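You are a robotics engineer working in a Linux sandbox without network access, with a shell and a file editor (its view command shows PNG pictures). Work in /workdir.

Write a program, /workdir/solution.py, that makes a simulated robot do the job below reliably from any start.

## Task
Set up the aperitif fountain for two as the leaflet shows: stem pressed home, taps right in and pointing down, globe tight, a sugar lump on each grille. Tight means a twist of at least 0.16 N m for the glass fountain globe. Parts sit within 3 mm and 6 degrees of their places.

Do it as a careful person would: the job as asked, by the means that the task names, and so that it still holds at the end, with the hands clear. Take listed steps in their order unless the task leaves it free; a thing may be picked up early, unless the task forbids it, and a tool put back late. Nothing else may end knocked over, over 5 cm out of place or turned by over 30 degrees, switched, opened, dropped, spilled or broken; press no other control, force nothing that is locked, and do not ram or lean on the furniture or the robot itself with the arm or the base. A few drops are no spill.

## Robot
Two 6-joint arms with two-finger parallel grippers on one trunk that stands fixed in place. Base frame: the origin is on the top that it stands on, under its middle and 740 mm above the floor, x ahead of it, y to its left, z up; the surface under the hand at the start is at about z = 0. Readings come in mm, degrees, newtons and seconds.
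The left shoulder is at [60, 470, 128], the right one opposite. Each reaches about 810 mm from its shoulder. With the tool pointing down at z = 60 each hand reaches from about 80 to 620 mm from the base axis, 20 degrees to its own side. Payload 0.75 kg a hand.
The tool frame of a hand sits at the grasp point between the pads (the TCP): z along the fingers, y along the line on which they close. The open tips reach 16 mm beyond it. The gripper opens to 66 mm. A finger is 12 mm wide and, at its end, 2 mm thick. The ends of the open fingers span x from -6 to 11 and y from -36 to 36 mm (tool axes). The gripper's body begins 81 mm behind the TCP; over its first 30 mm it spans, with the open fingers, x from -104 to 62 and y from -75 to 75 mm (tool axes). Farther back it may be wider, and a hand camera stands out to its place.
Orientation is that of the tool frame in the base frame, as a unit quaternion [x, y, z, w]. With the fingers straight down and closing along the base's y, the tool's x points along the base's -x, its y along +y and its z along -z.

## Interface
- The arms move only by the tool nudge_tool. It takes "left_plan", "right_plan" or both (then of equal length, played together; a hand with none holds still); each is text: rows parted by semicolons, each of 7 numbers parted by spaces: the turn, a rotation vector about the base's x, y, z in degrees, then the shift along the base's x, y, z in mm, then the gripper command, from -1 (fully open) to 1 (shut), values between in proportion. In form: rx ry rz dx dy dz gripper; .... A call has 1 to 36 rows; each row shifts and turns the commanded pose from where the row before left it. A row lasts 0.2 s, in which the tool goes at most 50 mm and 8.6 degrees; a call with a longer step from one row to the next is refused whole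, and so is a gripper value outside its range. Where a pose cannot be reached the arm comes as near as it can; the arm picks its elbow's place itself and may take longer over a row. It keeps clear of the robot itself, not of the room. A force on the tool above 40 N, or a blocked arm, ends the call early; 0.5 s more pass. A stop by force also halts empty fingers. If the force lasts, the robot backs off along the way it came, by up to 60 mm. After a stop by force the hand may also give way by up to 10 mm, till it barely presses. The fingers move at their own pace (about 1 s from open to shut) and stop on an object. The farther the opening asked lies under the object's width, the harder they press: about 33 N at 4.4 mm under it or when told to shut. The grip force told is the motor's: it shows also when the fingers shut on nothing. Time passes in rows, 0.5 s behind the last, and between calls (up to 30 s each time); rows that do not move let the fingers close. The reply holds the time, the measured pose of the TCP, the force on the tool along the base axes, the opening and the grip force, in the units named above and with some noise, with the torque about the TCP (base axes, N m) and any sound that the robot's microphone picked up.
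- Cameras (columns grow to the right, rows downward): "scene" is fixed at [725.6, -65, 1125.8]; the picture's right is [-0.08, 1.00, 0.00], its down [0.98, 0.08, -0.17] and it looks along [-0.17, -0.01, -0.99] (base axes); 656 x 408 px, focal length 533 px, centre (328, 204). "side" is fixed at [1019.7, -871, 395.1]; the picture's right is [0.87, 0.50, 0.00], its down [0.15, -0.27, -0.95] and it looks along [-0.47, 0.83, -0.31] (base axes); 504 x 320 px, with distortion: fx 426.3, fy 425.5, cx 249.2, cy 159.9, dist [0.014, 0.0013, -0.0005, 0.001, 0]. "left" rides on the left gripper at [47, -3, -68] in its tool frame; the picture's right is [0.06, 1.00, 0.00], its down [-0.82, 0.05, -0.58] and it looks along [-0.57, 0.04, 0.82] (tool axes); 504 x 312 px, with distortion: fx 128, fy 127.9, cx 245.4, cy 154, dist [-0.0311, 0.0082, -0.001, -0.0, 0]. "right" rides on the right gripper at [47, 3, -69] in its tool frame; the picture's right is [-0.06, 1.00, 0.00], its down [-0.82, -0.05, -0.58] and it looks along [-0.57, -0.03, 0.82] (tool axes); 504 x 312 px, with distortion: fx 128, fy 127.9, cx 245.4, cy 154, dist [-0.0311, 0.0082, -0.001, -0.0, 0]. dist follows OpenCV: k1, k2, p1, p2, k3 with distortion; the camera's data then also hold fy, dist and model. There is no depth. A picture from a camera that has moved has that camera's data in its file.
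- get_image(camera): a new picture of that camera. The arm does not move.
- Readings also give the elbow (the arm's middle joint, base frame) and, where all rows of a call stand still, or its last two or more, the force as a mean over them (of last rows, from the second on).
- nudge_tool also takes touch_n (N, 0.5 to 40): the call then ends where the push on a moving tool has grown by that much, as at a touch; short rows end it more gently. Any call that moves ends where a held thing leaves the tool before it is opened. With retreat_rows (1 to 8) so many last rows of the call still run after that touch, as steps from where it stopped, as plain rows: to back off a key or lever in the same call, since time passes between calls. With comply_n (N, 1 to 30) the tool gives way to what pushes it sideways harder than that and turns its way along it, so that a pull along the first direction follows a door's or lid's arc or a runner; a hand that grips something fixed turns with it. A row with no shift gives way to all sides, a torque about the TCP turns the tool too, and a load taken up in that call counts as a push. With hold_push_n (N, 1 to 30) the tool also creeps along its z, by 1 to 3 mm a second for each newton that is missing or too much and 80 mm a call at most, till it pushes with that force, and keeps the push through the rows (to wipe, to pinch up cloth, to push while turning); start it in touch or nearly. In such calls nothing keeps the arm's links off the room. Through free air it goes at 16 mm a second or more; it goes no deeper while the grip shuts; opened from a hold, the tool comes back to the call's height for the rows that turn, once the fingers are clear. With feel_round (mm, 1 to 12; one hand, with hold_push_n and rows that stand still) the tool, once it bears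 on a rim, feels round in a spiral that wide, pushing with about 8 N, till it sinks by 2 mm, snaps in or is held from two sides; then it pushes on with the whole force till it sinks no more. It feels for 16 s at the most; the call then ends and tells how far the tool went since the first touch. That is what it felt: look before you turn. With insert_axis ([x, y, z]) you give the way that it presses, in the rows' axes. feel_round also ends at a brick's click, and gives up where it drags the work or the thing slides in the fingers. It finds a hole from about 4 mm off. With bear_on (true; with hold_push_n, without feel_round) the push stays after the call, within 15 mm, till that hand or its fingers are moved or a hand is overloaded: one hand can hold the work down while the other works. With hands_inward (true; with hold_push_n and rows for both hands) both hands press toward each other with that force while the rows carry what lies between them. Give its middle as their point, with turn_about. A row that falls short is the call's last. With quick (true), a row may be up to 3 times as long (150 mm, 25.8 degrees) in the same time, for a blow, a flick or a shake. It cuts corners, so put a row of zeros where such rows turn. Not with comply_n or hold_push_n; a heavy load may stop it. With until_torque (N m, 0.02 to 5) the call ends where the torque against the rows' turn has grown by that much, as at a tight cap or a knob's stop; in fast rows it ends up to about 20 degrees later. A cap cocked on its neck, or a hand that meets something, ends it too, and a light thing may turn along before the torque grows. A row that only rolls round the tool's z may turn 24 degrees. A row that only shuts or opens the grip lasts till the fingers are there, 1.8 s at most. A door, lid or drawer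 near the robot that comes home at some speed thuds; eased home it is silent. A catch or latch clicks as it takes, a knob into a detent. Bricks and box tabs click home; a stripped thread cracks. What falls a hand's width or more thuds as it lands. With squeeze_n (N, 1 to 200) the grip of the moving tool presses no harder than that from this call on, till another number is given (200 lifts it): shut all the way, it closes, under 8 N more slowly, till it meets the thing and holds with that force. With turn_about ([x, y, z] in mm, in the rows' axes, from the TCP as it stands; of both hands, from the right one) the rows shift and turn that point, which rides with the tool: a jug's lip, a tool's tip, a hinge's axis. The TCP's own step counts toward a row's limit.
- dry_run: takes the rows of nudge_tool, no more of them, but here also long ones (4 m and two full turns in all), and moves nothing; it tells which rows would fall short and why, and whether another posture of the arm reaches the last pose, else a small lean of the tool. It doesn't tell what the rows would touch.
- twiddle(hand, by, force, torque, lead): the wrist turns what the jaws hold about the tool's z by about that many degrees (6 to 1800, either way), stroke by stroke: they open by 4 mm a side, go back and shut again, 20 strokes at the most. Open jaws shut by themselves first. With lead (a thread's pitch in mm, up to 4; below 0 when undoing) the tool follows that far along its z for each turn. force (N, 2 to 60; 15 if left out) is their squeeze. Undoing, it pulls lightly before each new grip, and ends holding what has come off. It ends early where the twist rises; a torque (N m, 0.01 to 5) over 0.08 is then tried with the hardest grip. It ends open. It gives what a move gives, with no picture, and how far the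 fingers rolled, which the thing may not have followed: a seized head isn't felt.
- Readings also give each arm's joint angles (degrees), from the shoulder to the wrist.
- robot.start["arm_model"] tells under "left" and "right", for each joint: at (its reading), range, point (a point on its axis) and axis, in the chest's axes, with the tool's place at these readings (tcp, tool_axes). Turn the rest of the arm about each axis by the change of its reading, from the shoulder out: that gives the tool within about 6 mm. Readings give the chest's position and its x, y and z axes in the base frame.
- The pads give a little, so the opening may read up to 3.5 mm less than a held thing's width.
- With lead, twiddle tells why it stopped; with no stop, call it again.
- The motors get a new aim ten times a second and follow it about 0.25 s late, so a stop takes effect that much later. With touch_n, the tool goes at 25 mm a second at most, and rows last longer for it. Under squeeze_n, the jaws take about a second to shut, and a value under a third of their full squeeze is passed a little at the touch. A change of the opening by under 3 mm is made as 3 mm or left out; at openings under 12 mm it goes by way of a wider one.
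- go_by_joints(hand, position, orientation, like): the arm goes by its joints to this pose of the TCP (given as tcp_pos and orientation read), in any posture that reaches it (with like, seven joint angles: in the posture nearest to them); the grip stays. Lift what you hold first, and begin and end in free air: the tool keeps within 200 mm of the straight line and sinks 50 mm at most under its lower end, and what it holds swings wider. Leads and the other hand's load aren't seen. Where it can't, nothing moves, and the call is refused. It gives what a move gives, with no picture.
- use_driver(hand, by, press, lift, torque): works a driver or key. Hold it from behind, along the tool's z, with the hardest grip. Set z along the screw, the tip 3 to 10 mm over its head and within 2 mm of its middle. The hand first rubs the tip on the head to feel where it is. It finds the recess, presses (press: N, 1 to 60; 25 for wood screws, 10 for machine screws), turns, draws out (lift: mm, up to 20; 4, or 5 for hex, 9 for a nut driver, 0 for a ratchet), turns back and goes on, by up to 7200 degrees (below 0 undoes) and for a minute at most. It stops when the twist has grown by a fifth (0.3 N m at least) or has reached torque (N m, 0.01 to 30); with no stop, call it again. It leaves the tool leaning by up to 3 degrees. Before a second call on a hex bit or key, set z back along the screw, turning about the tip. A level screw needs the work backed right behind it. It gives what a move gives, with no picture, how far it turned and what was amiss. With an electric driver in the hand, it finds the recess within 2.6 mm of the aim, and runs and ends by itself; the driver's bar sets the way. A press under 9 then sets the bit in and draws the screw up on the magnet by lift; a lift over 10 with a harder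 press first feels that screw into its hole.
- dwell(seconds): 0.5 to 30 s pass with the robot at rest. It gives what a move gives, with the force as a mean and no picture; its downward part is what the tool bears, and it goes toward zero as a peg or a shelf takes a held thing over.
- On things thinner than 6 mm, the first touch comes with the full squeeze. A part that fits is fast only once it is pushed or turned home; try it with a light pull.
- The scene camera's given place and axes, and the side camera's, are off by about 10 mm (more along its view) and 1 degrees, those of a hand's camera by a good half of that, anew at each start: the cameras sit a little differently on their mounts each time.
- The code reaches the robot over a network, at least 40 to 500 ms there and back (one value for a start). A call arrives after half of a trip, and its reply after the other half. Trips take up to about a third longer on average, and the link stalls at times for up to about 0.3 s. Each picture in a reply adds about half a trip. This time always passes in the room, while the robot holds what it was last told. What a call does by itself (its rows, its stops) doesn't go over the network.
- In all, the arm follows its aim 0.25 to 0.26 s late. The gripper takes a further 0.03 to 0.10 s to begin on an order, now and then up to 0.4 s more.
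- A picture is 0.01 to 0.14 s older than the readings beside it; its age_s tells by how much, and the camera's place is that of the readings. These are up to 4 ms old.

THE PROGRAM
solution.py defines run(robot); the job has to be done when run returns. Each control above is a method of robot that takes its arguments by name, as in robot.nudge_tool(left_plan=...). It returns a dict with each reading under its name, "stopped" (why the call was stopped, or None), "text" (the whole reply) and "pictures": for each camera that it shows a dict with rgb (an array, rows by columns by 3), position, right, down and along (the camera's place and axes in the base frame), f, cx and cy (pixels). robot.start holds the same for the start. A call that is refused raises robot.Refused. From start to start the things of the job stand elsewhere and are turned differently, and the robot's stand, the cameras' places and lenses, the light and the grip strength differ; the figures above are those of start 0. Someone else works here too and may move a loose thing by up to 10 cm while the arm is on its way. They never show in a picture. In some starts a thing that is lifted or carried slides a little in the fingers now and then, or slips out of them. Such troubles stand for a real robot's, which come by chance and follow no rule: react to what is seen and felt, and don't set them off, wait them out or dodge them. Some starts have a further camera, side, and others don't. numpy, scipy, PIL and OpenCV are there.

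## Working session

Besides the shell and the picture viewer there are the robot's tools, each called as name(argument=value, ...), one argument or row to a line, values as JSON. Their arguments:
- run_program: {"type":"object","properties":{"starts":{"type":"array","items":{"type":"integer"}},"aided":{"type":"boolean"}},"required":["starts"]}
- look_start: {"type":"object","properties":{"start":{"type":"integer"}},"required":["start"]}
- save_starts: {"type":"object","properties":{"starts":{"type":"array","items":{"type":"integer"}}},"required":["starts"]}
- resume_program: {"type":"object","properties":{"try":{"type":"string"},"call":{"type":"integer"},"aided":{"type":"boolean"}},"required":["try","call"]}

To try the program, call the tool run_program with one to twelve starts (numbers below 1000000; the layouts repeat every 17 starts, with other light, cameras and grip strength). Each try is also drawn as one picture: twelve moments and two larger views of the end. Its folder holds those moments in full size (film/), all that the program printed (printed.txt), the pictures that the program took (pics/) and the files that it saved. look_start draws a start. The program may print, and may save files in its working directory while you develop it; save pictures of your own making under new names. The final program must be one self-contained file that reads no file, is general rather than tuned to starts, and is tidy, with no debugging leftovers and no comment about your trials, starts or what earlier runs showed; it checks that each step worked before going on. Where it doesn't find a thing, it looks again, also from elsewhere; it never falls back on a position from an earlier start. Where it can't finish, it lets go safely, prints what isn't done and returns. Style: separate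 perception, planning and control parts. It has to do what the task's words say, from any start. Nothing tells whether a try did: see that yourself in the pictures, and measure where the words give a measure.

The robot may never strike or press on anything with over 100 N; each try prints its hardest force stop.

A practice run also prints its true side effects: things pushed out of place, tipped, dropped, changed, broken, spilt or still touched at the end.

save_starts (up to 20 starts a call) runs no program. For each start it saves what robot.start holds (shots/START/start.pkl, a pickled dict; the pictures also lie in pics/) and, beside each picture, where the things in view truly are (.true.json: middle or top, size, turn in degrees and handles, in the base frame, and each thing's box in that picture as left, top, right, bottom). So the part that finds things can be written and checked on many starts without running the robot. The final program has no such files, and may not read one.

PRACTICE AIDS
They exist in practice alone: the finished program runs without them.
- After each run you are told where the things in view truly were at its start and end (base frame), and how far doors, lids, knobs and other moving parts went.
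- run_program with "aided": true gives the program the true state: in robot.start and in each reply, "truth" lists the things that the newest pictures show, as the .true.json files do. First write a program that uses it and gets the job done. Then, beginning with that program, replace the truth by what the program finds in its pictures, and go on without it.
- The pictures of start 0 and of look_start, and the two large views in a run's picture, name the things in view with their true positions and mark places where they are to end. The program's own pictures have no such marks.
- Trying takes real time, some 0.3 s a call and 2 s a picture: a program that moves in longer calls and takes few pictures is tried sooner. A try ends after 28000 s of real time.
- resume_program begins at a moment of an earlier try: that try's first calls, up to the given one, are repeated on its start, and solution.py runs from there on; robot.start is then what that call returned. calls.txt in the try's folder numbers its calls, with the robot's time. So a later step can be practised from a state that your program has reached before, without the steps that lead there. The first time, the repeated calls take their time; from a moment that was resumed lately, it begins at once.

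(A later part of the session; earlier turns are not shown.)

```bash
cd /workdir && wc -l src/*.py && sed -n 1,260p src/12_job.py
```

```text
   137 src/01_geometry.py
    69 src/02_arm.py
   161 src/03_shape.py
   108 src/04_parts.py
   211 src/04_parts2.py
   261 src/05_picture.py
   219 src/06_belief.py
   104 src/07_search.py
    42 src/07_search2.py
   199 src/08_room.py
   144 src/09_space.py
   280 src/10_grasp.py
   223 src/11_hand.py
   709 src/12_job.py
   129 src/kin0.py
  2996 total


class Scout:
    """Brings the cameras to where they show what has to be known."""

    PARTS = (GRILLE, GRILLE, STEM, GLOBE, TAP, TAP, GLASS, GLASS, LUMP, LUMP, KEY, KEY)     # the plainest first
    GUESSED = [3, 3, 4, 8, 8, 8]

    def __init__(self, robot):
        self.robot = robot
        self.room = Room(robot.start)
        self.hands = {}
        self.hands.update((side, Hand(robot, self.room, side, self.hands)) for side in SIDES)
        self.plinth, self.parts, self.seats = None, [], []

    def photograph(self, camera):
        return Picture(camera, self.robot.get_image(camera=camera)["pictures"][camera])

    def look(self, camera, bodies=None):
        picture = self.photograph(camera)
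        self.room.see(picture, bodies)
        return picture

    def park(self, *sides):
        for hand in (self.hands[side] for side in sides):
            if np.abs(hand.linkage.joints - Hand.PARKED).max() > 10:
                hand.travel(Hand.PARKED + hand.linkage.offsets)

    def view(self, side, point, reach, earlier=(), **options):
        """Brings a hand's camera to see a point; gives its line of sight."""
        posture, line = plan_view(self.room, side, point, reach, earlier, **options)
        if posture is None:
            raise Trouble(f"the {side} camera finds no place to look from")
        self.hands[side].travel(posture)
        return line

    def outlooks(self):
        """Pictures of the whole table: from the fixed camera, then from above one area after the other."""
        self.park(*SIDES)
        yield self.look("scene")
        for x, y in itertools.product((560, 370), (330, -330, 110, -110)):
            side = SIDES[int(y < 0)]
            self.park(OTHER[side])
            self.view(side, np.array([x, y, 0.0]), 230)
            yield self.look(side)

    def loose(self, kind=None):
        """The parts that are not in a seat."""
        seated = [seat.part for seat in self.seats]
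        return [part for part in self.parts if part not in seated and kind in (None, part.kind)]

    def survey(self):
        """Moves the arms out of the view, and finds all that lies on the table."""
        room = self.room
        for hand in self.hands.values():
            hand.command_directly(Hand.PARKED)
        for side in SIDES:
            if not any(room.calibrate_mount(self.photograph(side)) for _ in range(3)):
                raise Trouble(f"the {side} camera does not show its fingers")
        picture = self.photograph("scene")
        finder = Finder(room, picture)
        room.front = finder.table_front()
        for kind, pose in finder.flat_things(BOARDS, 2):
            room.add(kind, pose, ROUGHLY_FLAT)
        self.plinth = room.add(PLINTH, np.eye(4), ROUGHLY_FLAT)
        self.find_plinth(itertools.chain([picture], self.outlooks()))
        for side in SIDES:
            self.look(side)
        finder = Finder(room, picture)
        leaflet = finder.leaflet()
        if leaflet is not None:
            room.add(LEAFLET, leaflet, np.zeros(6))
        room.clutter = finder.clutter()
        self.parts = [room.add(kind, np.eye(4), np.zeros(6)) for kind in self.PARTS]
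        self.guess_parts(picture)

    def find_plinth(self, pictures):
        """Finds the plinth in one of some pictures: anywhere while it is bare, else near where it was."""
        plinth, former, laden = self.plinth, self.plinth.pose(), any(seat.part for seat in self.seats)
        for picture in pictures:
            plinth.known = False
            finder = Finder(self.room, picture)
            for pose in [finder.moved(plinth)] if laden else [pose for _, pose in finder.flat_things([PLINTH], 1)]:
                plinth.reset(None, pose, [6, 6, *ROUGHLY_FLAT[2:]] if laden else ROUGHLY_FLAT)
                plinth.known = True
                self.room.see(picture)
                if picture.matches[plinth] > 0.45 and picture.inside(picture.project(apply(plinth.pose(), plinth.shape.hull))).mean() > 0.8:
                    return
                plinth.reset(None, former, ROUGHLY_FLAT)
            plinth.known = laden
        raise Trouble("the plinth is nowhere to be seen")

    def guess_parts(self, picture, first=None, shunned=()):
        """Assigns the parts that have not been seen from close by to what a picture shows."""
        unsure = sorted((part for part in self.loose() if not part.inspected), key=lambda part: part is not first)
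        for part in unsure:
            part.known = False
        finder = Finder(self.room, picture)
        for part in unsure:
            pose = finder.part(part.kind, shunned if part is first else ())
            if pose is not None:
                self.room.lay(part, pose, self.GUESSED)

    def fit(self, part, views, tumbled=False):
        """Fits a part that lies about where it is believed to be; tells whether it is there."""
        part.known = False
        views = [(picture, [b for b in blockers if b[0] is not part.shape]) for picture, blockers in views]
        spot, size = self.room.under(part.middle()), part.shape.radius
        step = spot[2] - self.room.ground(spot + circle(size, 12)).min()
        pose, match, _ = fit_lying(part.kind, spot, views, 12 if size > 25 else 21, tumbled, max(step, 0))
        part.inspected = match > part.kind.least_match and tinge(part.kind, pose, views) > 0.4 and self.room.has_room(part.kind, pose)
        part.known = True
        if part.inspected:
            self.room.lay(part, pose, [1.5] * 3 + [3] * 3)
            self.room.see(views[-1][0], [part])
            part.inspected = part.match is None or part.match > 0.7 * part.kind.least_match
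        return part.inspected

    def inspect(self, part):
        """Looks at a part from close by and from two sides; gives the pictures."""
        room, side, size = self.room, SIDES[int(part.middle()[1] < 0)], part.shape.radius
        landmark, lines, taken = room.landmark(part.middle()), [Z] * part.shape.glassy, []
        self.park(OTHER[side])
        part.known = False
        room.suspect.append((Balls(room.under(part.middle())[None], np.array([min(2 * size, 110)])), np.eye(4)))
        for _ in range(2):
            lines.append(self.view(side, part.middle(), 80 + 1.1 * size, lines, but=part))
            picture = self.look(side)
            taken.append((picture, inverse(landmark.pose()) @ picture.pose, room.blockers(side)))
        for picture, pose, _ in taken:
            picture.pose = landmark.pose() @ pose
        views = [(picture, blockers) for picture, _, blockers in taken]
        if self.fit(part, views, tumbled=True):
            for other in self.loose():
                if other.known and not other.inspected and norm(other.middle() - part.middle()) < 40 + size + other.shape.radius:
                    self.fit(other, views)
                    other.inspected = False
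        return taken[0][0]

    def locate(self, part):
        """Makes sure of where a loose part is, and seeks it all over the table if it is not where it was."""
        outlooks, shunned = self.outlooks(), []
        for _ in range(16):
            if part.known:
                close_up, spot = self.inspect(part), part.middle()
                if part.inspected:
                    return self.room.suspect.clear()
                shunned.append(spot)
                part.known = False
                pose = Finder(self.room, close_up).part(part.kind, shunned[:-1], spot) if len(shunned) % 2 else None
            else:
                picture = next(outlooks, None)
                if picture is None:
                    break
                if picture.camera == "scene":
                    self.guess_parts(picture, part, shunned)
                pose = None if part.known else Finder(self.room, picture).part(part.kind, shunned)
            if pose is not None:
                self.room.lay(part, pose, self.GUESSED)
        raise Trouble(f"a {part.kind.name} is nowhere to be seen")


class Worker(Scout):
    """Takes, carries and fits single things."""

    PECKS = [np.zeros(3), np.zeros(3), *circle(1.2, 5)[[0, 2, 4, 1, 3]], *circle(2.4, 8)[[0, 3, 6, 1, 4, 7, 2, 5]]]

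    def grasp(self, part, transfer):
        """Shuts a hand on a part."""
        hand = self.hands[transfer.side]

        def behind(back):
            return part.pose() @ transfer.alike @ transfer.grip @ shift(-back * Z)

        def make_sure():
            part.loosen([0.7] * 3 + [0.5] * 3, shift(part.middle()))
            self.look(hand.side)
            fountain = [self.plinth] + [seat.part for seat in self.seats if seat.part]
            return part.seen() or part in fountain[1:] and any(body.seen() for body in fountain)

        self.park(OTHER[hand.side])
        hand.opening = transfer.opening
        hand.travel(behind(BACK_OFF))
        if not make_sure():
            raise Trouble(f"the {part.kind.name} is not where it was")
        hand.glide(behind(18))
        if make_sure():
            hand.settle(behind(18), 1.3, transfer.middle, np.diag([1, 1, 0.3]) @ inverse(behind(0))[:3, :3])
            hand.glide(behind(0), 6)
            miss = hand.settle(behind(0), 1.5, transfer.middle, tries=3)
            if 3 < miss < 6:    # a finger may rest on the ground
                hand.set_jaws(transfer.width + 5)
                miss = hand.settle(behind(0), 1.5, transfer.middle, tries=2)
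            if miss < 4:
                hand.set_jaws(0, FITS[part.kind].squeeze)
                if abs(hand.tool.gap + 1 - transfer.width) < 3.5:
                    return hand
            self.room.failed_grips.append(behind(0))
        hand.set_jaws(transfer.opening)
        hand.back_off()
        raise Trouble(f"the fingers did not get hold of the {part.kind.name} as planned")

    def take(self, part, transfer):
        """Shuts a hand on a part, which the pads line up and which then goes with them."""
        hand = self.grasp(part, transfer)
        pinch, planned = hand.tool.pose() @ shift(transfer.middle), transfer.grip @ shift(transfer.middle)
        hand.pinch, hand.roll, hand.match = transfer.middle, transfer.roll, 0.0
        self.hold(hand, part, slid(pinch @ inverse(planned), part.pose() @ transfer.alike, pinch, hand.roll))
        return hand

    def hold(self, hand, part, pose):
        """Notes that a part has newly come to lie in a hand."""
        part.reset(hand.tool, pose, [0.3, 0.4, 0.3, 1.4, 1, 1.4], hand.pads())
        self.allow_slip(hand, part, 1.2)

    def allow_slip(self, hand, part, share):
        """Allows for a part's sliding, turning and rolling between the pads."""
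        part.loosen(share * np.array([1, 0.1, 1, 0.5, 2, 0.5]), hand.pads())
        if hand.roll.any():
            part.loosen([0, 0, 0, 0, 0, 2 * share ** 2], frame(place(hand.pads()), part.pose()[:3, :3] @ hand.roll, hand.pads()[:3, 1]))

    def lift(self, part, transfer):
        hand = self.take(part, transfer)
        hand.weight = FITS[part.kind].weight
        hand.glide(shift(transfer.lift) @ hand.tool.pose(), 14, free=False)
        self.check_hold(hand, part, most_turn=180)
        return hand

    def check_hold(self, hand, part, across=False, most_turn=14):
        """Sees how a part lies in the fingers, where it may have slid; gives the pictures.

        How far it is from the hand's own camera is best told by the other hand's, which looks across.
        """
        if hand.tool.gap < 3:
            raise Trouble(f"the {part.kind.name} slipped out of the fingers")
        self.allow_slip(hand, part, 1)
        before, pictures = part.local, [self.look(hand.side)]
        if across:
            line = part.middle() - place(pictures[0].pose)
            part.loosen([0, 0, 50 / part.shape.radius, 0, 0, 0], frame(place(hand.pads()), line, hand.pads()[:3, 1]))
            pictures.append(self.look(OTHER[hand.side]))
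        if not all(picture.shows(part) for picture in pictures) or pictures[0].matches[part] < hand.match - 0.12:
            self.refit_held(hand, part, pictures)
        hand.match = pictures[0].matches[part] if pictures[0].shows(part) else hand.match
        if distance(part.local, before)[1] > most_turn:
            raise Trouble(f"the {part.kind.name} has turned in the fingers")
        return pictures

    def refit_held(self, hand, part, pictures):
        """Seeks a part all over the pads, unless it is hidden, and takes the new fit if it is clearly the better one."""
        for picture in pictures:
            picture.pose = self.room.cameras[picture.camera].pose()
        if max(self.room.exposure(picture, part) for picture in pictures) < 0.55:
            return
        views = [(picture, self.room.blockers(picture.camera, part)) for picture in pictures]
        pose, match, merit = fit_held(part, hand.pads(), hand.roll, views)
        pose = slid(part.pose(), pose, hand.pads(), hand.roll)
        needed = polish(part.kind, part.pose(), views, STILL)[2] + 0.06 + distance(pose, part.pose())[1] / (60 if FITS[part.kind].loose else 150)
        if match > part.kind.least_match and merit > needed:
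            self.hold(hand, part, pose)
```

```bash
cd /workdir && cat src/11_hand.py
```

```text
# ======================================================================================
# Control
# ======================================================================================

class Trouble(Exception):
    """A step did not go as planned."""


class Hand:
    """Drives one arm and its gripper.

    Friction gives each joint some play: the command has to lead by a certain angle before the joint
    follows. That lead is known roughly for either direction and is learned from every free move.
    The joints are springs, so a further lead makes the hand push.
    """

    PARKED = np.array([0, -20, 100, 0, 90, 0.0])
    PLAY = np.array([0.14, 0.78, 0.42, 0.2, 0.22, 0.3])
    STIFFNESS = np.array([170, 270, 400, 62, 65, 10]) * RAD * 1000   # N mm for each degree

    def __init__(self, robot, room, side, pair):
        self.robot, self.room, self.side, self.pair = robot, room, side, pair
        self.tool = room.tools[side]
        self.linkage = self.tool.parent
        self.arm = self.linkage.arm
        self.command, self.command_sure = self.linkage.joints, False
        self.opening = Tool.OPEN
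        self.pinch = np.zeros(3)                        # the point between the pads at which it holds
        self.roll = np.zeros(3)                         # the axis of a round piece that it holds, in that thing's axes
        self.match = 0.0                                # how well its camera has shown what it holds
        self.heard = ""
        self.learned = np.zeros((2, 6))
        self.weight = 0.0                               # of what it carries, in N
        self.push = np.zeros(3)                         # the force that it is to exert ...
        self.push_point = np.zeros(3)                   # ... at this point in the tool's axes
        self.reply = robot.start

    def pads(self):
        """The tool's axes at the point between the pads."""
        return self.tool.pose() @ shift(self.pinch)

    def levers(self, joints, point):
        """How a point in the tool's axes moves with each joint, in mm for a radian, as columns."""
        motions = self.arm.joint_twists(joints) / RAD
        return motions[:3] + np.cross(motions[3:].T, apply(self.arm.tcp(joints), point)).T

    def leads(self, joints):
        """The leads at which the joints begin to move down and up, as two rows."""
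        forearm, wrist, tcp = (self.levers(joints, p)[2] / 1000 for p in (
            apply(inverse(self.arm.tcp(joints)), place(self.arm.links(joints)[2])), -Z * self.arm.tool, np.zeros(3)))
        sag = forearm * [0, 1.2, 0, 0, 0, 0] + wrist * [0, 1.3, 0.3, 0, 0, 0] + tcp * [0, 1.0, 0.6, 2.7, 1.0, 0]
        play = self.PLAY + np.abs(sag) * [0, 0.3, 0.3, 0, 0, 0]
        load = self.push @ self.levers(joints, self.push_point) + self.weight * tcp * 1000
        return sag + load / self.STIFFNESS + np.outer([-1, 1], play) + self.learned

    def note(self, reply):
        """Takes in a reply; tells whether the robot stopped early, after which it commands both arms to where they are."""
        self.reply = reply
        self.heard += str(reply.get("heard", ""))
        self.room.read(reply)
        for hand in self.pair.values() if reply["stopped"] else ():
            hand.command, hand.command_sure = hand.linkage.joints, False
        if "left the tool" in reply["text"]:
            raise Trouble("a thing slipped out of the fingers")
        if "out of reach" in reply["text"]:
            self.command_directly(self.linkage.joints)
            raise Trouble(f"the {self.side} hand cannot reach that far")
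        return bool(reply["stopped"])

    def command_directly(self, joints):
        """Lets the robot itself go to a posture, which also tells its exact command."""
        pose = self.arm.tcp(joints)
        self.command, self.command_sure = joints, False
        with contextlib.suppress(self.robot.Refused):
            self.command_sure = not self.note(self.robot.go_by_joints(
                hand=self.side, position=place(pose).tolist(), like=np.insert(joints, 2, 0).tolist(),
                orientation=Rotation.from_matrix(pose[:3, :3]).as_quat().tolist()))

    def send(self, commands, **options):
        """Plays joint commands, one a row; tells whether the robot stopped early."""
        commands = np.vstack([self.command, commands])
        poses = self.arm.tcp(commands)
        far, turned = distance(poses[1:], poses[:-1])
        parts = 1 + np.maximum(far / 46, turned / 8).astype(int)
        commands = np.vstack([np.linspace(a, b, n + 1)[1:] for a, b, n in zip(commands, commands[1:], parts)])
        grip = 1 - 2 * self.opening / Tool.OPEN
        for first in range(0, len(commands), 36):
            poses = self.arm.tcp(np.vstack([self.command, commands[first:first + 36]]))
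            rows = np.roll(difference(poses[1:], poses[:-1]), 3, 1)
            plan = "; ".join(" ".join(f"{value:.4f}" for value in (*row, grip)) for row in rows)
            try:
                reply = self.robot.nudge_tool(**{self.side + "_plan": plan}, **options)
            except self.robot.Refused as refusal:
                raise Trouble(f"the robot refused a move ({refusal})") from None
            if self.note(reply):
                return True
            self.command = commands[first:first + 36][-1]
        return False

    def follow(self, path, speed, free=True, **options):
        """Moves the true joints along a path at that many mm a row, easing in and out.

        After a free move the command eases back into the play, so that the joints do not creep on.
        """
        start = self.linkage.joints
        path = np.vstack([start, np.asarray(path) - self.linkage.offsets])
        poses = self.arm.tcp(path)
        lengths = np.maximum(distance(poses[1:], poses[:-1])[0], norm(np.diff(path, axis=0) * [9, 9, 7, 5, 5, 4]))
        marks = np.concatenate([[0], np.cumsum(lengths + 1e-6)])
        count = 1 + int(marks[-1] / speed + 0.7)
        paces = np.minimum(1, np.minimum(np.arange(count) + 1, count - np.arange(count)) / 2.5)
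        targets = np.stack([np.interp(np.cumsum(paces) / paces.sum() * marks[-1], marks, q) for q in path.T], 1)
        down, up = self.leads(start)
        lean = np.clip((self.command - start - down) / np.maximum(up - down, 0.1), 0, 1)
        commands, run = [], np.zeros(6)
        for target, step in zip(targets, np.diff(np.vstack([start, targets]), axis=0)):
            lean = np.clip(lean + step / 0.04, 0, 1)
            run = np.where(run * step > 0, run + step, step)
            down, up = self.leads(target)
            commands.append(target + down + lean * (up - down))
        aim = commands[-1]
        if free:
            commands += [aim, aim, aim + (0.5 - lean) * (up - down) * [0, 0.6, 0.5, 0, 0, 0]]
        stopped = self.send(commands, **options)
        if free and not stopped:
            self._learn(aim, run)
        return stopped

    def _learn(self, aim, run):
        """Moves the leads of the direction in which each joint last ran toward those that it needed."""
        surplus = np.clip(aim - self.linkage.joints - self.leads(self.linkage.joints), -0.7, 0.7)
        news = np.where(np.outer([-1, 1], run) > 0.1, surplus * [0.35, 0.5, 0.3, 0.2, 0.2, 0.2], 0)
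        self.learned += news + 0.4 * news[::-1]
        middle, half = self.learned.mean(0), np.diff(self.learned, axis=0)[0] / 2
        self.learned = middle + np.outer([-1, 1], np.clip(half, -0.5 * self.PLAY, 0.6 * self.PLAY))

    def postures(self, poses):
        """The true joint angles that bring the true TCP to each of some poses in turn."""
        like = self.linkage.joints + self.linkage.offsets
        path = self.arm.solve(inverse(self.linkage.stand) @ poses @ inverse(self.linkage.rest @ self.tool.local))[0]
        if not (np.abs(np.diff(np.vstack([like, path]), axis=0)).max() < 25 and path[-1, 2] > min(like[2], 22)):
            raise Trouble(f"the {self.side} hand cannot reach that far")
        return path

    def glide(self, goal, speed=12, **options):
        """Moves the TCP straight to a pose."""
        now = self.tool.pose()
        far, turned = distance(goal, now)
        shares = np.linspace(0, 1, 2 + int(far / 8 + turned / 3))[1:]
        return self.follow(self.postures(nudged(now, np.outer(shares, difference(goal, now)))), speed, **options)

    def travel(self, goal, speed=40):
        """Goes round all that is in the way to a pose of the TCP, or to a posture; if need be by way of where it parks."""
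        space, gap = Space(self.room, self.side), max(self.tool.gap, self.opening)
        posture, parked = goal if goal.ndim == 1 else space.postures(goal), self.PARKED + self.linkage.offsets
        path = space.route([space.joints, posture], gap) or space.route([space.joints, parked, posture], gap)
        if not path:
            raise Trouble(f"the {self.side} hand finds no way")
        stopped = self.follow(path, speed) or f"{self.side} forearm leant" in self.reply["text"]
        if stopped or np.abs(self.linkage.joints + self.linkage.offsets - posture).max() > 4:
            raise Trouble(f"the {self.side} arm met something on its way")
        if not self.command_sure and space.slack(posture, self.tool.gap, True) > 15:
            self.command_directly(self.command)

    def settle(self, goal, tolerance, point=np.zeros(3), weights=np.eye(3), tries=4):
        """Corrects the pose till a point in the tool's axes misses by less than the tolerance; gives the miss.

        The shoulder, which has most play, is left out of corrections that hardly need it.
        """
        self.postures(goal[None])
        for left in range(tries, -1, -1):
            now, joints = self.tool.pose(), self.linkage.joints + self.linkage.offsets
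            miss = np.concatenate([weights @ (apply(goal, point) - apply(now, point)), 0.4 * difference(goal, now)[3:]])
            if norm(miss) < tolerance or not left:
                return norm(miss)
            rows = np.vstack([weights @ self.levers(joints, point) * RAD, 0.4 * self.arm.joint_twists(joints)[3:] / RAD])
            step = np.linalg.solve(rows.T @ rows + 0.002 * np.eye(6), rows.T @ miss)
            rows[:, 1] = 0
            without = np.linalg.solve(rows.T @ rows + 0.002 * np.eye(6), rows.T @ miss)
            if self.follow([joints + (without if norm(rows @ without - miss) < 0.6 * tolerance else step)], 6):
                raise Trouble(f"the {self.side} hand met something")

    def press(self, goal, way, point, most, force=0.0, lead=2.5):
        """Feels its way to a pose from the side of way, pushing harder where it sticks, up to some force.

        It ends early at a sound. Gives how far a point in the tool's axes still is from its goal.
        """
        def height():
            return (apply(self.tool.pose(), point) - apply(goal, point)) @ way

        self.push_point, self.heard, gap = point, "", self.tool.gap
        for _ in range(30):
            before = height()
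            if before < 0.3 or self.heard:
                break
            self.push = -force * way
            stopped = self.glide(shift(way * (before - lead)) @ goal, 3, free=False)
            if not self.heard and (stopped or abs(self.tool.gap - gap) > 2.5):
                raise Trouble(f"what the {self.side} hand pressed jammed or came loose in its fingers")
            if before - height() < 0.6:
                if force >= most:
                    break
                force = min(force + max(1.5, most / 6), most)
        return height()

    def back_off(self):
        self.glide(self.tool.pose() @ shift(-BACK_OFF * Z), 8, free=False)

    def relax(self):
        """Stops pushing and stays where it is."""
        self.push = np.zeros(3)
        easy = self.linkage.joints + self.leads(self.linkage.joints).mean(0)
        self.send([(self.command + easy) / 2, easy])

    def set_jaws(self, opening, squeeze=200):
        self.opening = opening
        self.send([self.command], squeeze_n=squeeze)
        for _ in range(3):
            if opening < 1 and self.reply[self.side + "_gripper_force"] > 1 or abs(self.tool.gap - opening) < 2.5:
                break
            self.send([self.command] * 2)
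```

```bash
cd /workdir && sed -n 260,710p src/12_job.py
```

```text
            self.hold(hand, part, pose)
            for picture in pictures:
                self.room.see(picture, [part])

    def let_go(self, hand, part, host):
        hand.weight = 0
        hand.relax()
        part.reset(host, part.pose(), [1] * 3 + [2] * 3, shift(part.middle()))
        hand.set_jaws(opening_for(hand.tool.gap + 1, False))
        self.make_way(hand)
        hand.back_off()

    def make_way(self, hand, turns=np.eye(4)[None]):
        """Parks the other arm if a hand would come near it, as it goes through some turns and backs off."""
        space = Space(self.room, hand.side, self.room.bodies)
        poses = (turns @ hand.tool.pose())[:, None] @ shift(-np.outer([0, BACK_OFF / 2, BACK_OFF], Z))
        if space.slack(space.postures(poses), Tool.OPEN).min() < 8:
            self.park(OTHER[hand.side])

    def put_down(self, hand, part, goal=None):
        """Lays a held part down: in a pose, or else on any free spot."""
        if goal is None:
            goal, alike = plan_laying_down(self.room, hand.side, part)
            if goal is None:
                raise Trouble(f"there is no room for the {part.kind.name}")
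            self.hold(hand, part, part.pose() @ alike)
        hand.travel(shift(25 * Z) @ goal @ inverse(part.local), 30)
        self.check_hold(hand, part)
        hand.glide(shift(7 * Z) @ goal @ inverse(part.local), 6)
        hand.press(shift(-6 * Z) @ goal @ inverse(part.local), Z, hand.pinch, 1.5)
        self.let_go(hand, part, self.room.landmark(part.middle()))
        part.inspected = False

    def bring(self, hand, part, seat, most_cost):
        """Carries a part to before its seat, anew if it turns in the fingers; tells whether it can go in as it is held."""
        for _ in range(3):
            cost, _, alike = plan_leaving(self.room, hand.side, part, seat.pose()[None], approach(seat))
            if cost > most_cost:
                break
            if FITS[part.kind].thread:
                grip, sweep = plan_stroke(Space(self.room, hand.side, alone=True), seat.pose(), inverse(part.local)[None], approach(seat), 30)
                alike = inverse(grip @ part.local) if sweep else alike
            self.hold(hand, part, part.pose() @ alike)
            planned = part.local
            hand.travel(seat.holding(part, FITS[part.kind].depth + HOVER), 30)
            self.check_hold(hand, part, most_turn=180)
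            if distance(part.local, planned)[1] < 7:
                return True
        return False

    def line_up(self, hand, part, seat, height, aside=0, tolerance=0.7, turning=True):
        """Brings the tip of a held part to some height before its place."""
        fit = FITS[part.kind]
        goal, tip, now = seat.holding(part, height, aside), apply(part.local, fit.tip), hand.tool.pose()
        weights = (np.eye(3) - 0.75 * np.outer(fit.way, fit.way)) @ inverse(seat.pose())[:3, :3]
        hand.settle(goal if turning else shift(apply(goal, tip) - apply(now, tip)) @ now, tolerance, tip, weights, 5)

    def watch(self, hand, part, seat, lines):
        """Brings the other hand's camera to see the mouth of a seat across some earlier lines of sight."""
        fit = FITS[part.kind]
        mouth = apply(seat.pose(), fit.tip + fit.way * (fit.depth + 8))
        own = mouth - place(self.room.cameras[hand.side].pose())
        lines.append(self.view(OTHER[hand.side], mouth, 115, [seat.way(), (lines or [own])[-1]], keep_off=22, but=part))

    def measure(self, hand, part, seat, lines):
        """Sees a held part and the plinth with both hands' cameras, if need be from elsewhere."""
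        for left in (2, 1, 0):
            pictures = self.check_hold(hand, part, across=True)
            missing = [body for body in (part, self.plinth) if not any(picture.shows(body) for picture in pictures)]
            if not missing:
                return
            if not left:
                raise Trouble(f"the {missing[0].kind.name} is not where it should be")
            self.watch(hand, part, seat, lines)

    def insert(self, hand, part, seat):
        """Tries places round the likeliest one till a part goes into its seat."""
        fit, lines = FITS[part.kind], []
        hand.glide(seat.holding(part, fit.depth + 11))
        for count, peck in enumerate(apply(frame(np.zeros(3), fit.way, Y), self.PECKS)):
            if count % 4 == 0:
                self.watch(hand, part, seat, lines)
            if count == 0:
                self.measure(hand, part, seat, lines)
                self.line_up(hand, part, seat, fit.depth + 5, tolerance=1.2)
            self.measure(hand, part, seat, lines)
            self.line_up(hand, part, seat, fit.depth + 3, peck)
            hand.press(seat.holding(part, fit.inside - 1.5, peck), seat.way(), apply(part.local, fit.tip), fit.probe, lead=2)
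            if seat.height(part) < fit.inside:
                if fit.loose:
                    self.centre(hand, part, seat, lines)
                else:
                    self.press_home(hand, part, seat)
                if fit.deep and not seat.snapped:
                    hand.relax()
                    self.measure(hand, part, seat, lines)
                if seat.snapped or seat.height(part) < fit.thread + 4 and norm(seat.aside(part)) < 5.5:
                    return
            hand.relax()
            hand.glide(seat.holding(part, fit.depth + 7), 4)
            self.jolted(seat)
        raise Trouble(f"the {part.kind.name} does not go in")

    def centre(self, hand, part, seat, lines):
        """Holds a part that nothing guides just over the middle of its seat."""
        hand.relax()
        for _ in range(4):
            self.measure(hand, part, seat, lines)
            if norm(seat.aside(part)) < 0.7 and seat.height(part) < 2.5:
                break
            self.line_up(hand, part, seat, 1.2, tolerance=0.5, turning=False)

    def jolted(self, seat):
        """Allows for what a touch may have done to the plinth and to a tap in its socket."""
        self.plinth.loosen([0.5, 0.5, 0, 0, 0, 0.3])
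        if seat.host.kind is TAP:
            seat.host.loosen([0.3] * 3 + [0.7] * 3, seat.host.pose())

    def press_home(self, hand, part, seat):
        """Pushes a part to the end of its seat, and listens for its snap."""
        fit, aside = FITS[part.kind], seat.aside(part)
        if part.kind is KEY:    # it takes its tap along, which has some play, to over the middle of the glass
            in_plinth = inverse(self.plinth.pose()) @ seat.pose()
            aside = aside * X - np.clip(in_plinth[1, 3], -2, 2) * in_plinth[1, :3]
        hand.press(seat.holding(part, -fit.beyond, aside), seat.way(), apply(part.local, fit.tip), fit.force, lead=3)
        seat.snapped = fit.snaps and bool(hand.heard)
        self.jolted(seat)

    def drag(self, transfer):
        """Slides the plinth over the table by its socket, bearing some of its weight, till it twists in the fingers."""
        hand, plinth, force = self.take(self.plinth, transfer), self.plinth, 5
        hand.push_point, hand.weight = hand.pinch, FITS[PLINTH].weight
        for _ in range(12):
            before, rest = plinth.pose(), difference(transfer.goal, plinth.pose()) * [1, 1, 0, 0, 0, 1]
            size = max(norm(rest[:2]), 2 * abs(rest[5]))
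            if size < 7 or hand.tool.gap > transfer.width + 4.5:
                break
            step = rest * min(1, 25 / size)
            hand.push = force * rest[:3] / size
            hand.glide(flattened(nudged(before, step)) @ inverse(plinth.local), 8, free=False)
            plinth.loosen([1, 1, 1, 1, 1, 5], plinth.pose() @ shift(32 * Z))
            self.look(hand.side)
            force += 3 * (distance(plinth.pose(), before)[0] < 0.6 * norm(step[:2]))
        self.release_plinth(hand)

    def release_plinth(self, hand):
        hand.weight = 0
        hand.relax()
        hand.set_jaws(opening_for(hand.tool.gap))
        self.plinth.reset(None, flattened(self.plinth.pose()), [4, 4, 0.3, 0.1, 0.1, 5])
        self.look(hand.side)
        hand.back_off()
        self.look(hand.side)

    def stroke(self, hand, seat, start, sweep, limits):
        """Turns a hand clockwise about a seat, till the twist passes the limit of a piece of the way or the grip slips.

        Gives the twists that were read, and the postures that lead back.
        """
        arc = hand.postures(seat.turns(sweep, 3) @ start)
        twists, gap = [], hand.tool.gap
        for first in range(1, len(arc) - 2, 3):
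            hand.follow(arc[first:first + 3], 18, free=False)
            twists.append(hand.reply[hand.side + "_ft_torque"][2])
            if hand.tool.gap < gap - 2.5 or len(twists) > 1 and np.all(twists[-2:] > limits[len(twists) - 2:len(twists)]):
                break
        hand.relax()
        return np.array(twists), arc[3 * len(twists)::-1]

    def start_thread(self, hand, seat):
        """Gives the globe its first turn, as far as the hand that brought it can go."""
        space, turns = Space(self.room, hand.side, alone=True), seat.turns(45, 9)
        turns = turns[:np.cumprod(space.slack(space.postures(turns @ hand.tool.pose()), Tool.OPEN) > 4).sum()]
        if len(turns) > 1:
            self.make_way(hand, turns)
            hand.push = -2 * Z
            self.stroke(hand, seat, hand.tool.pose(), 9 * (len(turns) - 1), np.full(len(turns), np.inf))

    def screw(self, globe, seat):
        """Turns the globe down its stud, stroke by stroke, till it resists with more than the twist asked for.

        The first stroke is made with open fingers, to learn what the joints' friction adds to the twist.
        The grip is light, so that the fountain does not rock, and the other hand's camera watches the plinth.
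        """
        at, choices = seat.pose() @ shift(3 * Z), grips(GLOBE)
        plans = {side: plan_stroke(Space(self.room, side, [globe], alone=True), at, choices.poses, 0 * Z, 120, choices.costs) for side in SIDES}
        side = max(SIDES, key=lambda side: plans[side][1])
        hand, (grip, sweep) = self.hands[side], plans[side]
        if sweep < 27:
            raise Trouble("no hand can turn the globe")
        self.park(OTHER[side])
        hand.opening = Tool.OPEN
        hand.travel(at @ grip @ shift(-BACK_OFF * Z))
        self.room.suspect.append(Space(self.room, side).swept(seat.turns(sweep, 12) @ at @ grip))
        with contextlib.suppress(Trouble):
            self.view(OTHER[side], apply(at, 10 * Z), 150, [Z], keep_off=22, but=globe)
        self.room.suspect.clear()
        self.look(OTHER[side])
        free, shown, turned, stiff = [], [], 0, 0
        while True:
            globe.loosen([0.2, 0.2, 1, 0.2, 0.2, 0])
            self.look(side)
            seat.unscrewed = np.clip(seat.height(globe), 0.1, FITS[GLOBE].thread)
            start = seat.pose() @ shift(Z * seat.height(globe)) @ grip
            hand.glide(start, 25)
            if hand.settle(start, 1.5) > 6:
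                raise Trouble("the fingers do not get round the globe")
            if free:
                hand.set_jaws(0, 13 + max(0, turned - 1250) / 40)
                if abs(hand.tool.gap + 1 - choices.widths[0]) > 3.5:
                    raise Trouble("the fingers did not get hold of the globe")
            limits = np.quantile(free, 0.3, 0) + TIGHT if free else np.full(sweep // 9, np.inf)
            twists, way_back = self.stroke(hand, seat, start, sweep, limits)
            hand.set_jaws(Tool.OPEN)
            turned += 9 * len(twists) * bool(free)
            excess = (twists - limits[:len(twists)])[-2:]
            stiff = stiff + 1 if np.sum(excess > 0) == 2 else 0
            tight = stiff > (0 if seat.unscrewed < 2 or turned > 1000 else 2)
            if self.plinth_moved(OTHER[side], shown, 5 if excess.max() > -TIGHT / 2 else 1.5) or tight or turned > 2200:
                break
            free += [twists] * (len(twists) == len(limits))
            hand.follow(way_back, 30)
        self.make_way(hand)
        hand.back_off()
        if not tight:
            raise Trouble("the globe did not get tight")

    def plinth_moved(self, camera, shown, doubt):
        """Whether the plinth has left its place, which is in some doubt; shown lists how well a camera has shown it there."""
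        before = self.plinth.pose()
        self.plinth.loosen([doubt, doubt, 0, 0, 0, doubt])
        shown.append(self.look(camera).matches[self.plinth])
        return shown[-1] < 0.65 * shown[0] or distance(self.plinth.pose(), before)[0] > 5


class Job(Worker):
    """Does the steps of the leaflet in their order, checks each, and mends what goes wrong."""

    MOST_STEPS, MOST_MENDINGS, MOST_DRAGS = 64, 4, 4

    def __init__(self, robot):
        super().__init__(robot)
        self.plinth_placed = self.reviewed = False
        self.drags = 0

    def prepare(self):
        self.survey()
        for kind, host, places in STEPS:
            self.seats += [Seat(kind, body, local, FITS[kind].thread) for body in self.room.of_kind(host) for local in places]

    def place_plinth(self):
        self.drags += 1
        transfer = plan_plinth(self.room, self.plinth) if self.drags <= self.MOST_DRAGS else None
        if transfer:
            self.drag(transfer)
            if (self.plinth.match or 0) < 0.55:
                self.recover()
        self.plinth_placed = not transfer

    def choose(self, seats):
        """The part that is to go next toward one of the open seats of a step, that seat, and the transfer."""
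        parts = self.loose(seats[0].kind)
        for part in parts:
            if not part.inspected:
                self.locate(part)
        return plan_pairing(self.room, parts, seats)

    def fill(self, part, seat, transfer):
        """Takes a part to a seat, or lays it down where that is easier next time."""
        part.inspected = False
        if not transfer.side:
            raise Trouble(f"no hand can take the {part.kind.name} to its place")
        if transfer.detour:
            return self.put_down(self.lift(part, transfer), part, transfer.goal)
        hand = self.lift(part, transfer)
        seat.part, seat.snapped, seat.unscrewed = None, False, FITS[part.kind].thread
        if not self.bring(hand, part, seat, transfer.cost + 5):
            return self.put_down(hand, part)
        self.insert(hand, part, seat)
        if FITS[part.kind].thread:
            self.start_thread(hand, seat)
        self.leave(hand, part, seat)

    def leave(self, hand, part, seat):
        """Lets go of a part in its seat, and checks how it sits."""
        seat.part, part.inspected = part, True
        self.let_go(hand, part, seat.host)
        self.confirm(seat)

    def confirm(self, seat):
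        """Checks from several sides how a part sits; the seat is done if it sits as it should."""
        part, fit, lines = seat.part, FITS[seat.kind], []
        lengthwise, tilt, spin = (0.3, 0.3, 1.2) if seat.snapped else (2.5 if fit.deep else 0.4, 1, 2.5)
        sigma = np.where([*fit.way, *fit.way], [lengthwise] * 3 + [spin] * 3, [fit.play] * 3 + [tilt] * 3)
        part.reset(seat.host, seat.pose() @ shift(fit.way * seat.unscrewed), sigma, seat.pose())
        sightings = 0
        for count, side in enumerate(SIDES * 2):
            if count > 1:
                lines.append(self.view(side, part.middle(), 100 + part.shape.radius, [Z, *lines], keep_off=22, but=part))
            sightings += self.look(side).shows(part)
            if sightings > 1 and seat.holds(part):
                break
        if not sightings:
            seat.part, part.known, part.inspected = None, False, False
        elif seat.kind is KEY:
            self.gauge_spin(part, seat)
        seat.done = bool(sightings) and seat.holds(part) and not seat.unscrewed

    def gauge_spin(self, key, seat):
        """Sees from two or three slants how a key is turned, for it spins freely in its tap."""
        def spin(pose):
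            return (heading((inverse(seat.pose()) @ pose)[:2, 0]) + 90) % 180 - 90

        spins = []
        for side, slant in itertools.product(SIDES if key.middle()[1] > 0 else SIDES[::-1], (33, 46, 0)):
            self.park(OTHER[side])
            self.view(side, key.middle(), 90, keep_off=18, but=key, wishes=apply(turn(seat.pose()[:3, 0], [slant, -slant]), -Z))
            views = [(self.look(side), self.room.blockers(side, key))]
            pose, match, _ = max((polish(KEY, key.pose() @ turn(Z, angle), views, SPUN) for angle in range(-90, 90, 6)), key=lambda fit: fit[2])
            spins += [spin(pose)] * (match > KEY.least_match + 0.08)
            if len(spins) > 2 or len(spins) == 2 and np.ptp(spins) < 1.5:
                break
        if spins:
            key.reset(seat.host, key.pose() @ turn(Z, np.median(spins) - spin(key.pose())), [0.6] * 3 + [0.8] * 3)

    def review(self):
        """Looks over the fountain from both sides, and checks again the keys and each part that does not show in its place."""
        seats, pictures, lines = [seat for seat in self.seats if seat.done], [], [Z]
        for seat in seats:
            play, spin = FITS[seat.kind].play, 3 * (seat.kind is LUMP)
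            seat.part.loosen([1.2, 0, 0, 0, 0, 0] if seat.kind is TAP else [play, play, play / 3, play, play, spin], seat.pose())
        for side in SIDES:
            self.park(OTHER[side])
            lines.append(self.view(side, apply(self.plinth.pose(), 130 * Z), 170, lines, keep_off=30))
            pictures.append(self.look(side))
            if not any(pictures[-1].shows(body) for body in (self.plinth, seats[0].part)):
                raise Trouble("the fountain is not where it was")
        for seat in reversed(seats):
            if seat.kind is KEY or not (any(picture.shows(seat.part) for picture in pictures) and seat.holds(seat.part)):
                if not any(other.part and other.rests_on(seat) for other in self.seats):
                    self.confirm(seat)
        self.reviewed = True

    def mend(self, seat):
        """Goes on with a part that is in its seat but not home."""
        part, fit = seat.part, FITS[seat.kind]
        seat.mendings += 1
        if seat.mendings > 1:
            self.confirm(seat)
            if seat.done or not seat.part:
                return
        if seat.mendings > self.MOST_MENDINGS:
            raise Trouble(f"the {part.kind.name} does not sit right")
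        within = fit.deep and seat.height(part) < fit.inside and norm(seat.aside(part)) < 3
        if within and fit.thread:
            self.screw(part, seat)
            seat.unscrewed, seat.done = 0, True
            return
        way = seat.way() * (3 if within else fit.depth + 9)
        transfer = plan_either(self.room, part, seat.pose(), way, way, loose=False)
        if not transfer.side:
            raise Trouble(f"no hand can get at the {part.kind.name}")
        if not within:
            return self.fill(part, seat, transfer)
        hand = self.take(part, transfer)
        self.press_home(hand, part, seat)
        self.leave(hand, part, seat)

    def empty(self, hand):
        """Lays down what a hand holds, or notes where it may have fallen."""
        hand.relax()
        part = self.room.held_by(hand.side)
        if part is self.plinth:
            self.release_plinth(hand)
        elif part and hand.tool.gap < 3:
            self.room.lay(part, shift(self.room.under(part.middle())) @ lying_poses(part.kind, 360)[0], self.GUESSED)
            hand.weight, self.reviewed = 0, False
        elif part:
            self.park(OTHER[hand.side])
            seat = min((seat for seat in self.seats if seat.kind is part.kind), key=lambda seat: norm(seat.offset(part)))
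            if seat.height(part) < FITS[part.kind].inside and norm(seat.aside(part)) < 3:
                return self.leave(hand, part, seat)
            if norm(seat.offset(part)) < norm(approach(seat)):
                hand.glide(shift(approach(seat) - seat.way() * seat.height(part)) @ hand.tool.pose(), 6, free=False)
            self.put_down(hand, part)
        elif hand.opening == 0:
            hand.set_jaws(Tool.OPEN)
            hand.back_off()

    def recover(self):
        """Empties the hands, takes them out of the way, and sees whether the plinth and the boards are where they were."""
        for hand in self.hands.values():
            self.empty(hand)
        self.park(*SIDES)
        for body in self.room.of_kind(*FLAT):
            body.loosen([3, 3, 0, 0, 0, 1.5])
        if self.look("scene").matches[self.plinth] < 0.5:
            self.find_plinth(self.outlooks())

    def advance(self):
        """Does the next thing that is to be done; tells whether there was any."""
        undone = [seat for seat in self.seats if not seat.done]
        seats = [seat for seat in undone if seat.kind is undone[0].kind]
        begun = [seat for seat in seats if seat.part]
        if not self.plinth_placed:
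            self.place_plinth()
        elif not self.reviewed and not begun and all(seat.kind is GLOBE for seat in seats):
            self.review()
        elif seats:
            self.reviewed = self.reviewed and seats[0].kind is GLOBE and not begun
            self.mend(begun[0]) if begun else self.fill(*self.choose(seats))
        else:
            return False
        return True

    def withdraw(self):
        """Leaves with empty hands: what cannot be laid on a free spot is lowered where it is."""
        for hand in self.hands.values():
            with contextlib.suppress(Trouble):
                self.empty(hand)
            part = self.room.held_by(hand.side)
            with contextlib.suppress(Trouble):
                if part:
                    hand.press(shift(-Z * apply(part.pose(), part.shape.hull)[:, 2].min()) @ hand.tool.pose(), Z, hand.pinch, 1.5, lead=8)
                    self.let_go(hand, part, None)
        for side in SIDES:
            with contextlib.suppress(Trouble):
                self.park(side)

    def run(self):
        troubled = False
        for _ in range(self.MOST_STEPS):
            try:
                if not self.seats:
                    self.prepare()
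                elif troubled:
                    self.recover()
                elif not self.advance():
                    break
                troubled = False
            except Trouble as trouble:
                print(f"Trouble: {trouble}.")
                troubled = True
        self.withdraw()
        undone = [seat.kind.name for seat in self.seats if not seat.done] if self.seats else ["everything"]
        print("Not done: " + ", ".join(undone) + "." if undone else "The fountain is set up.")


def run(robot):
    Job(robot).run()
```

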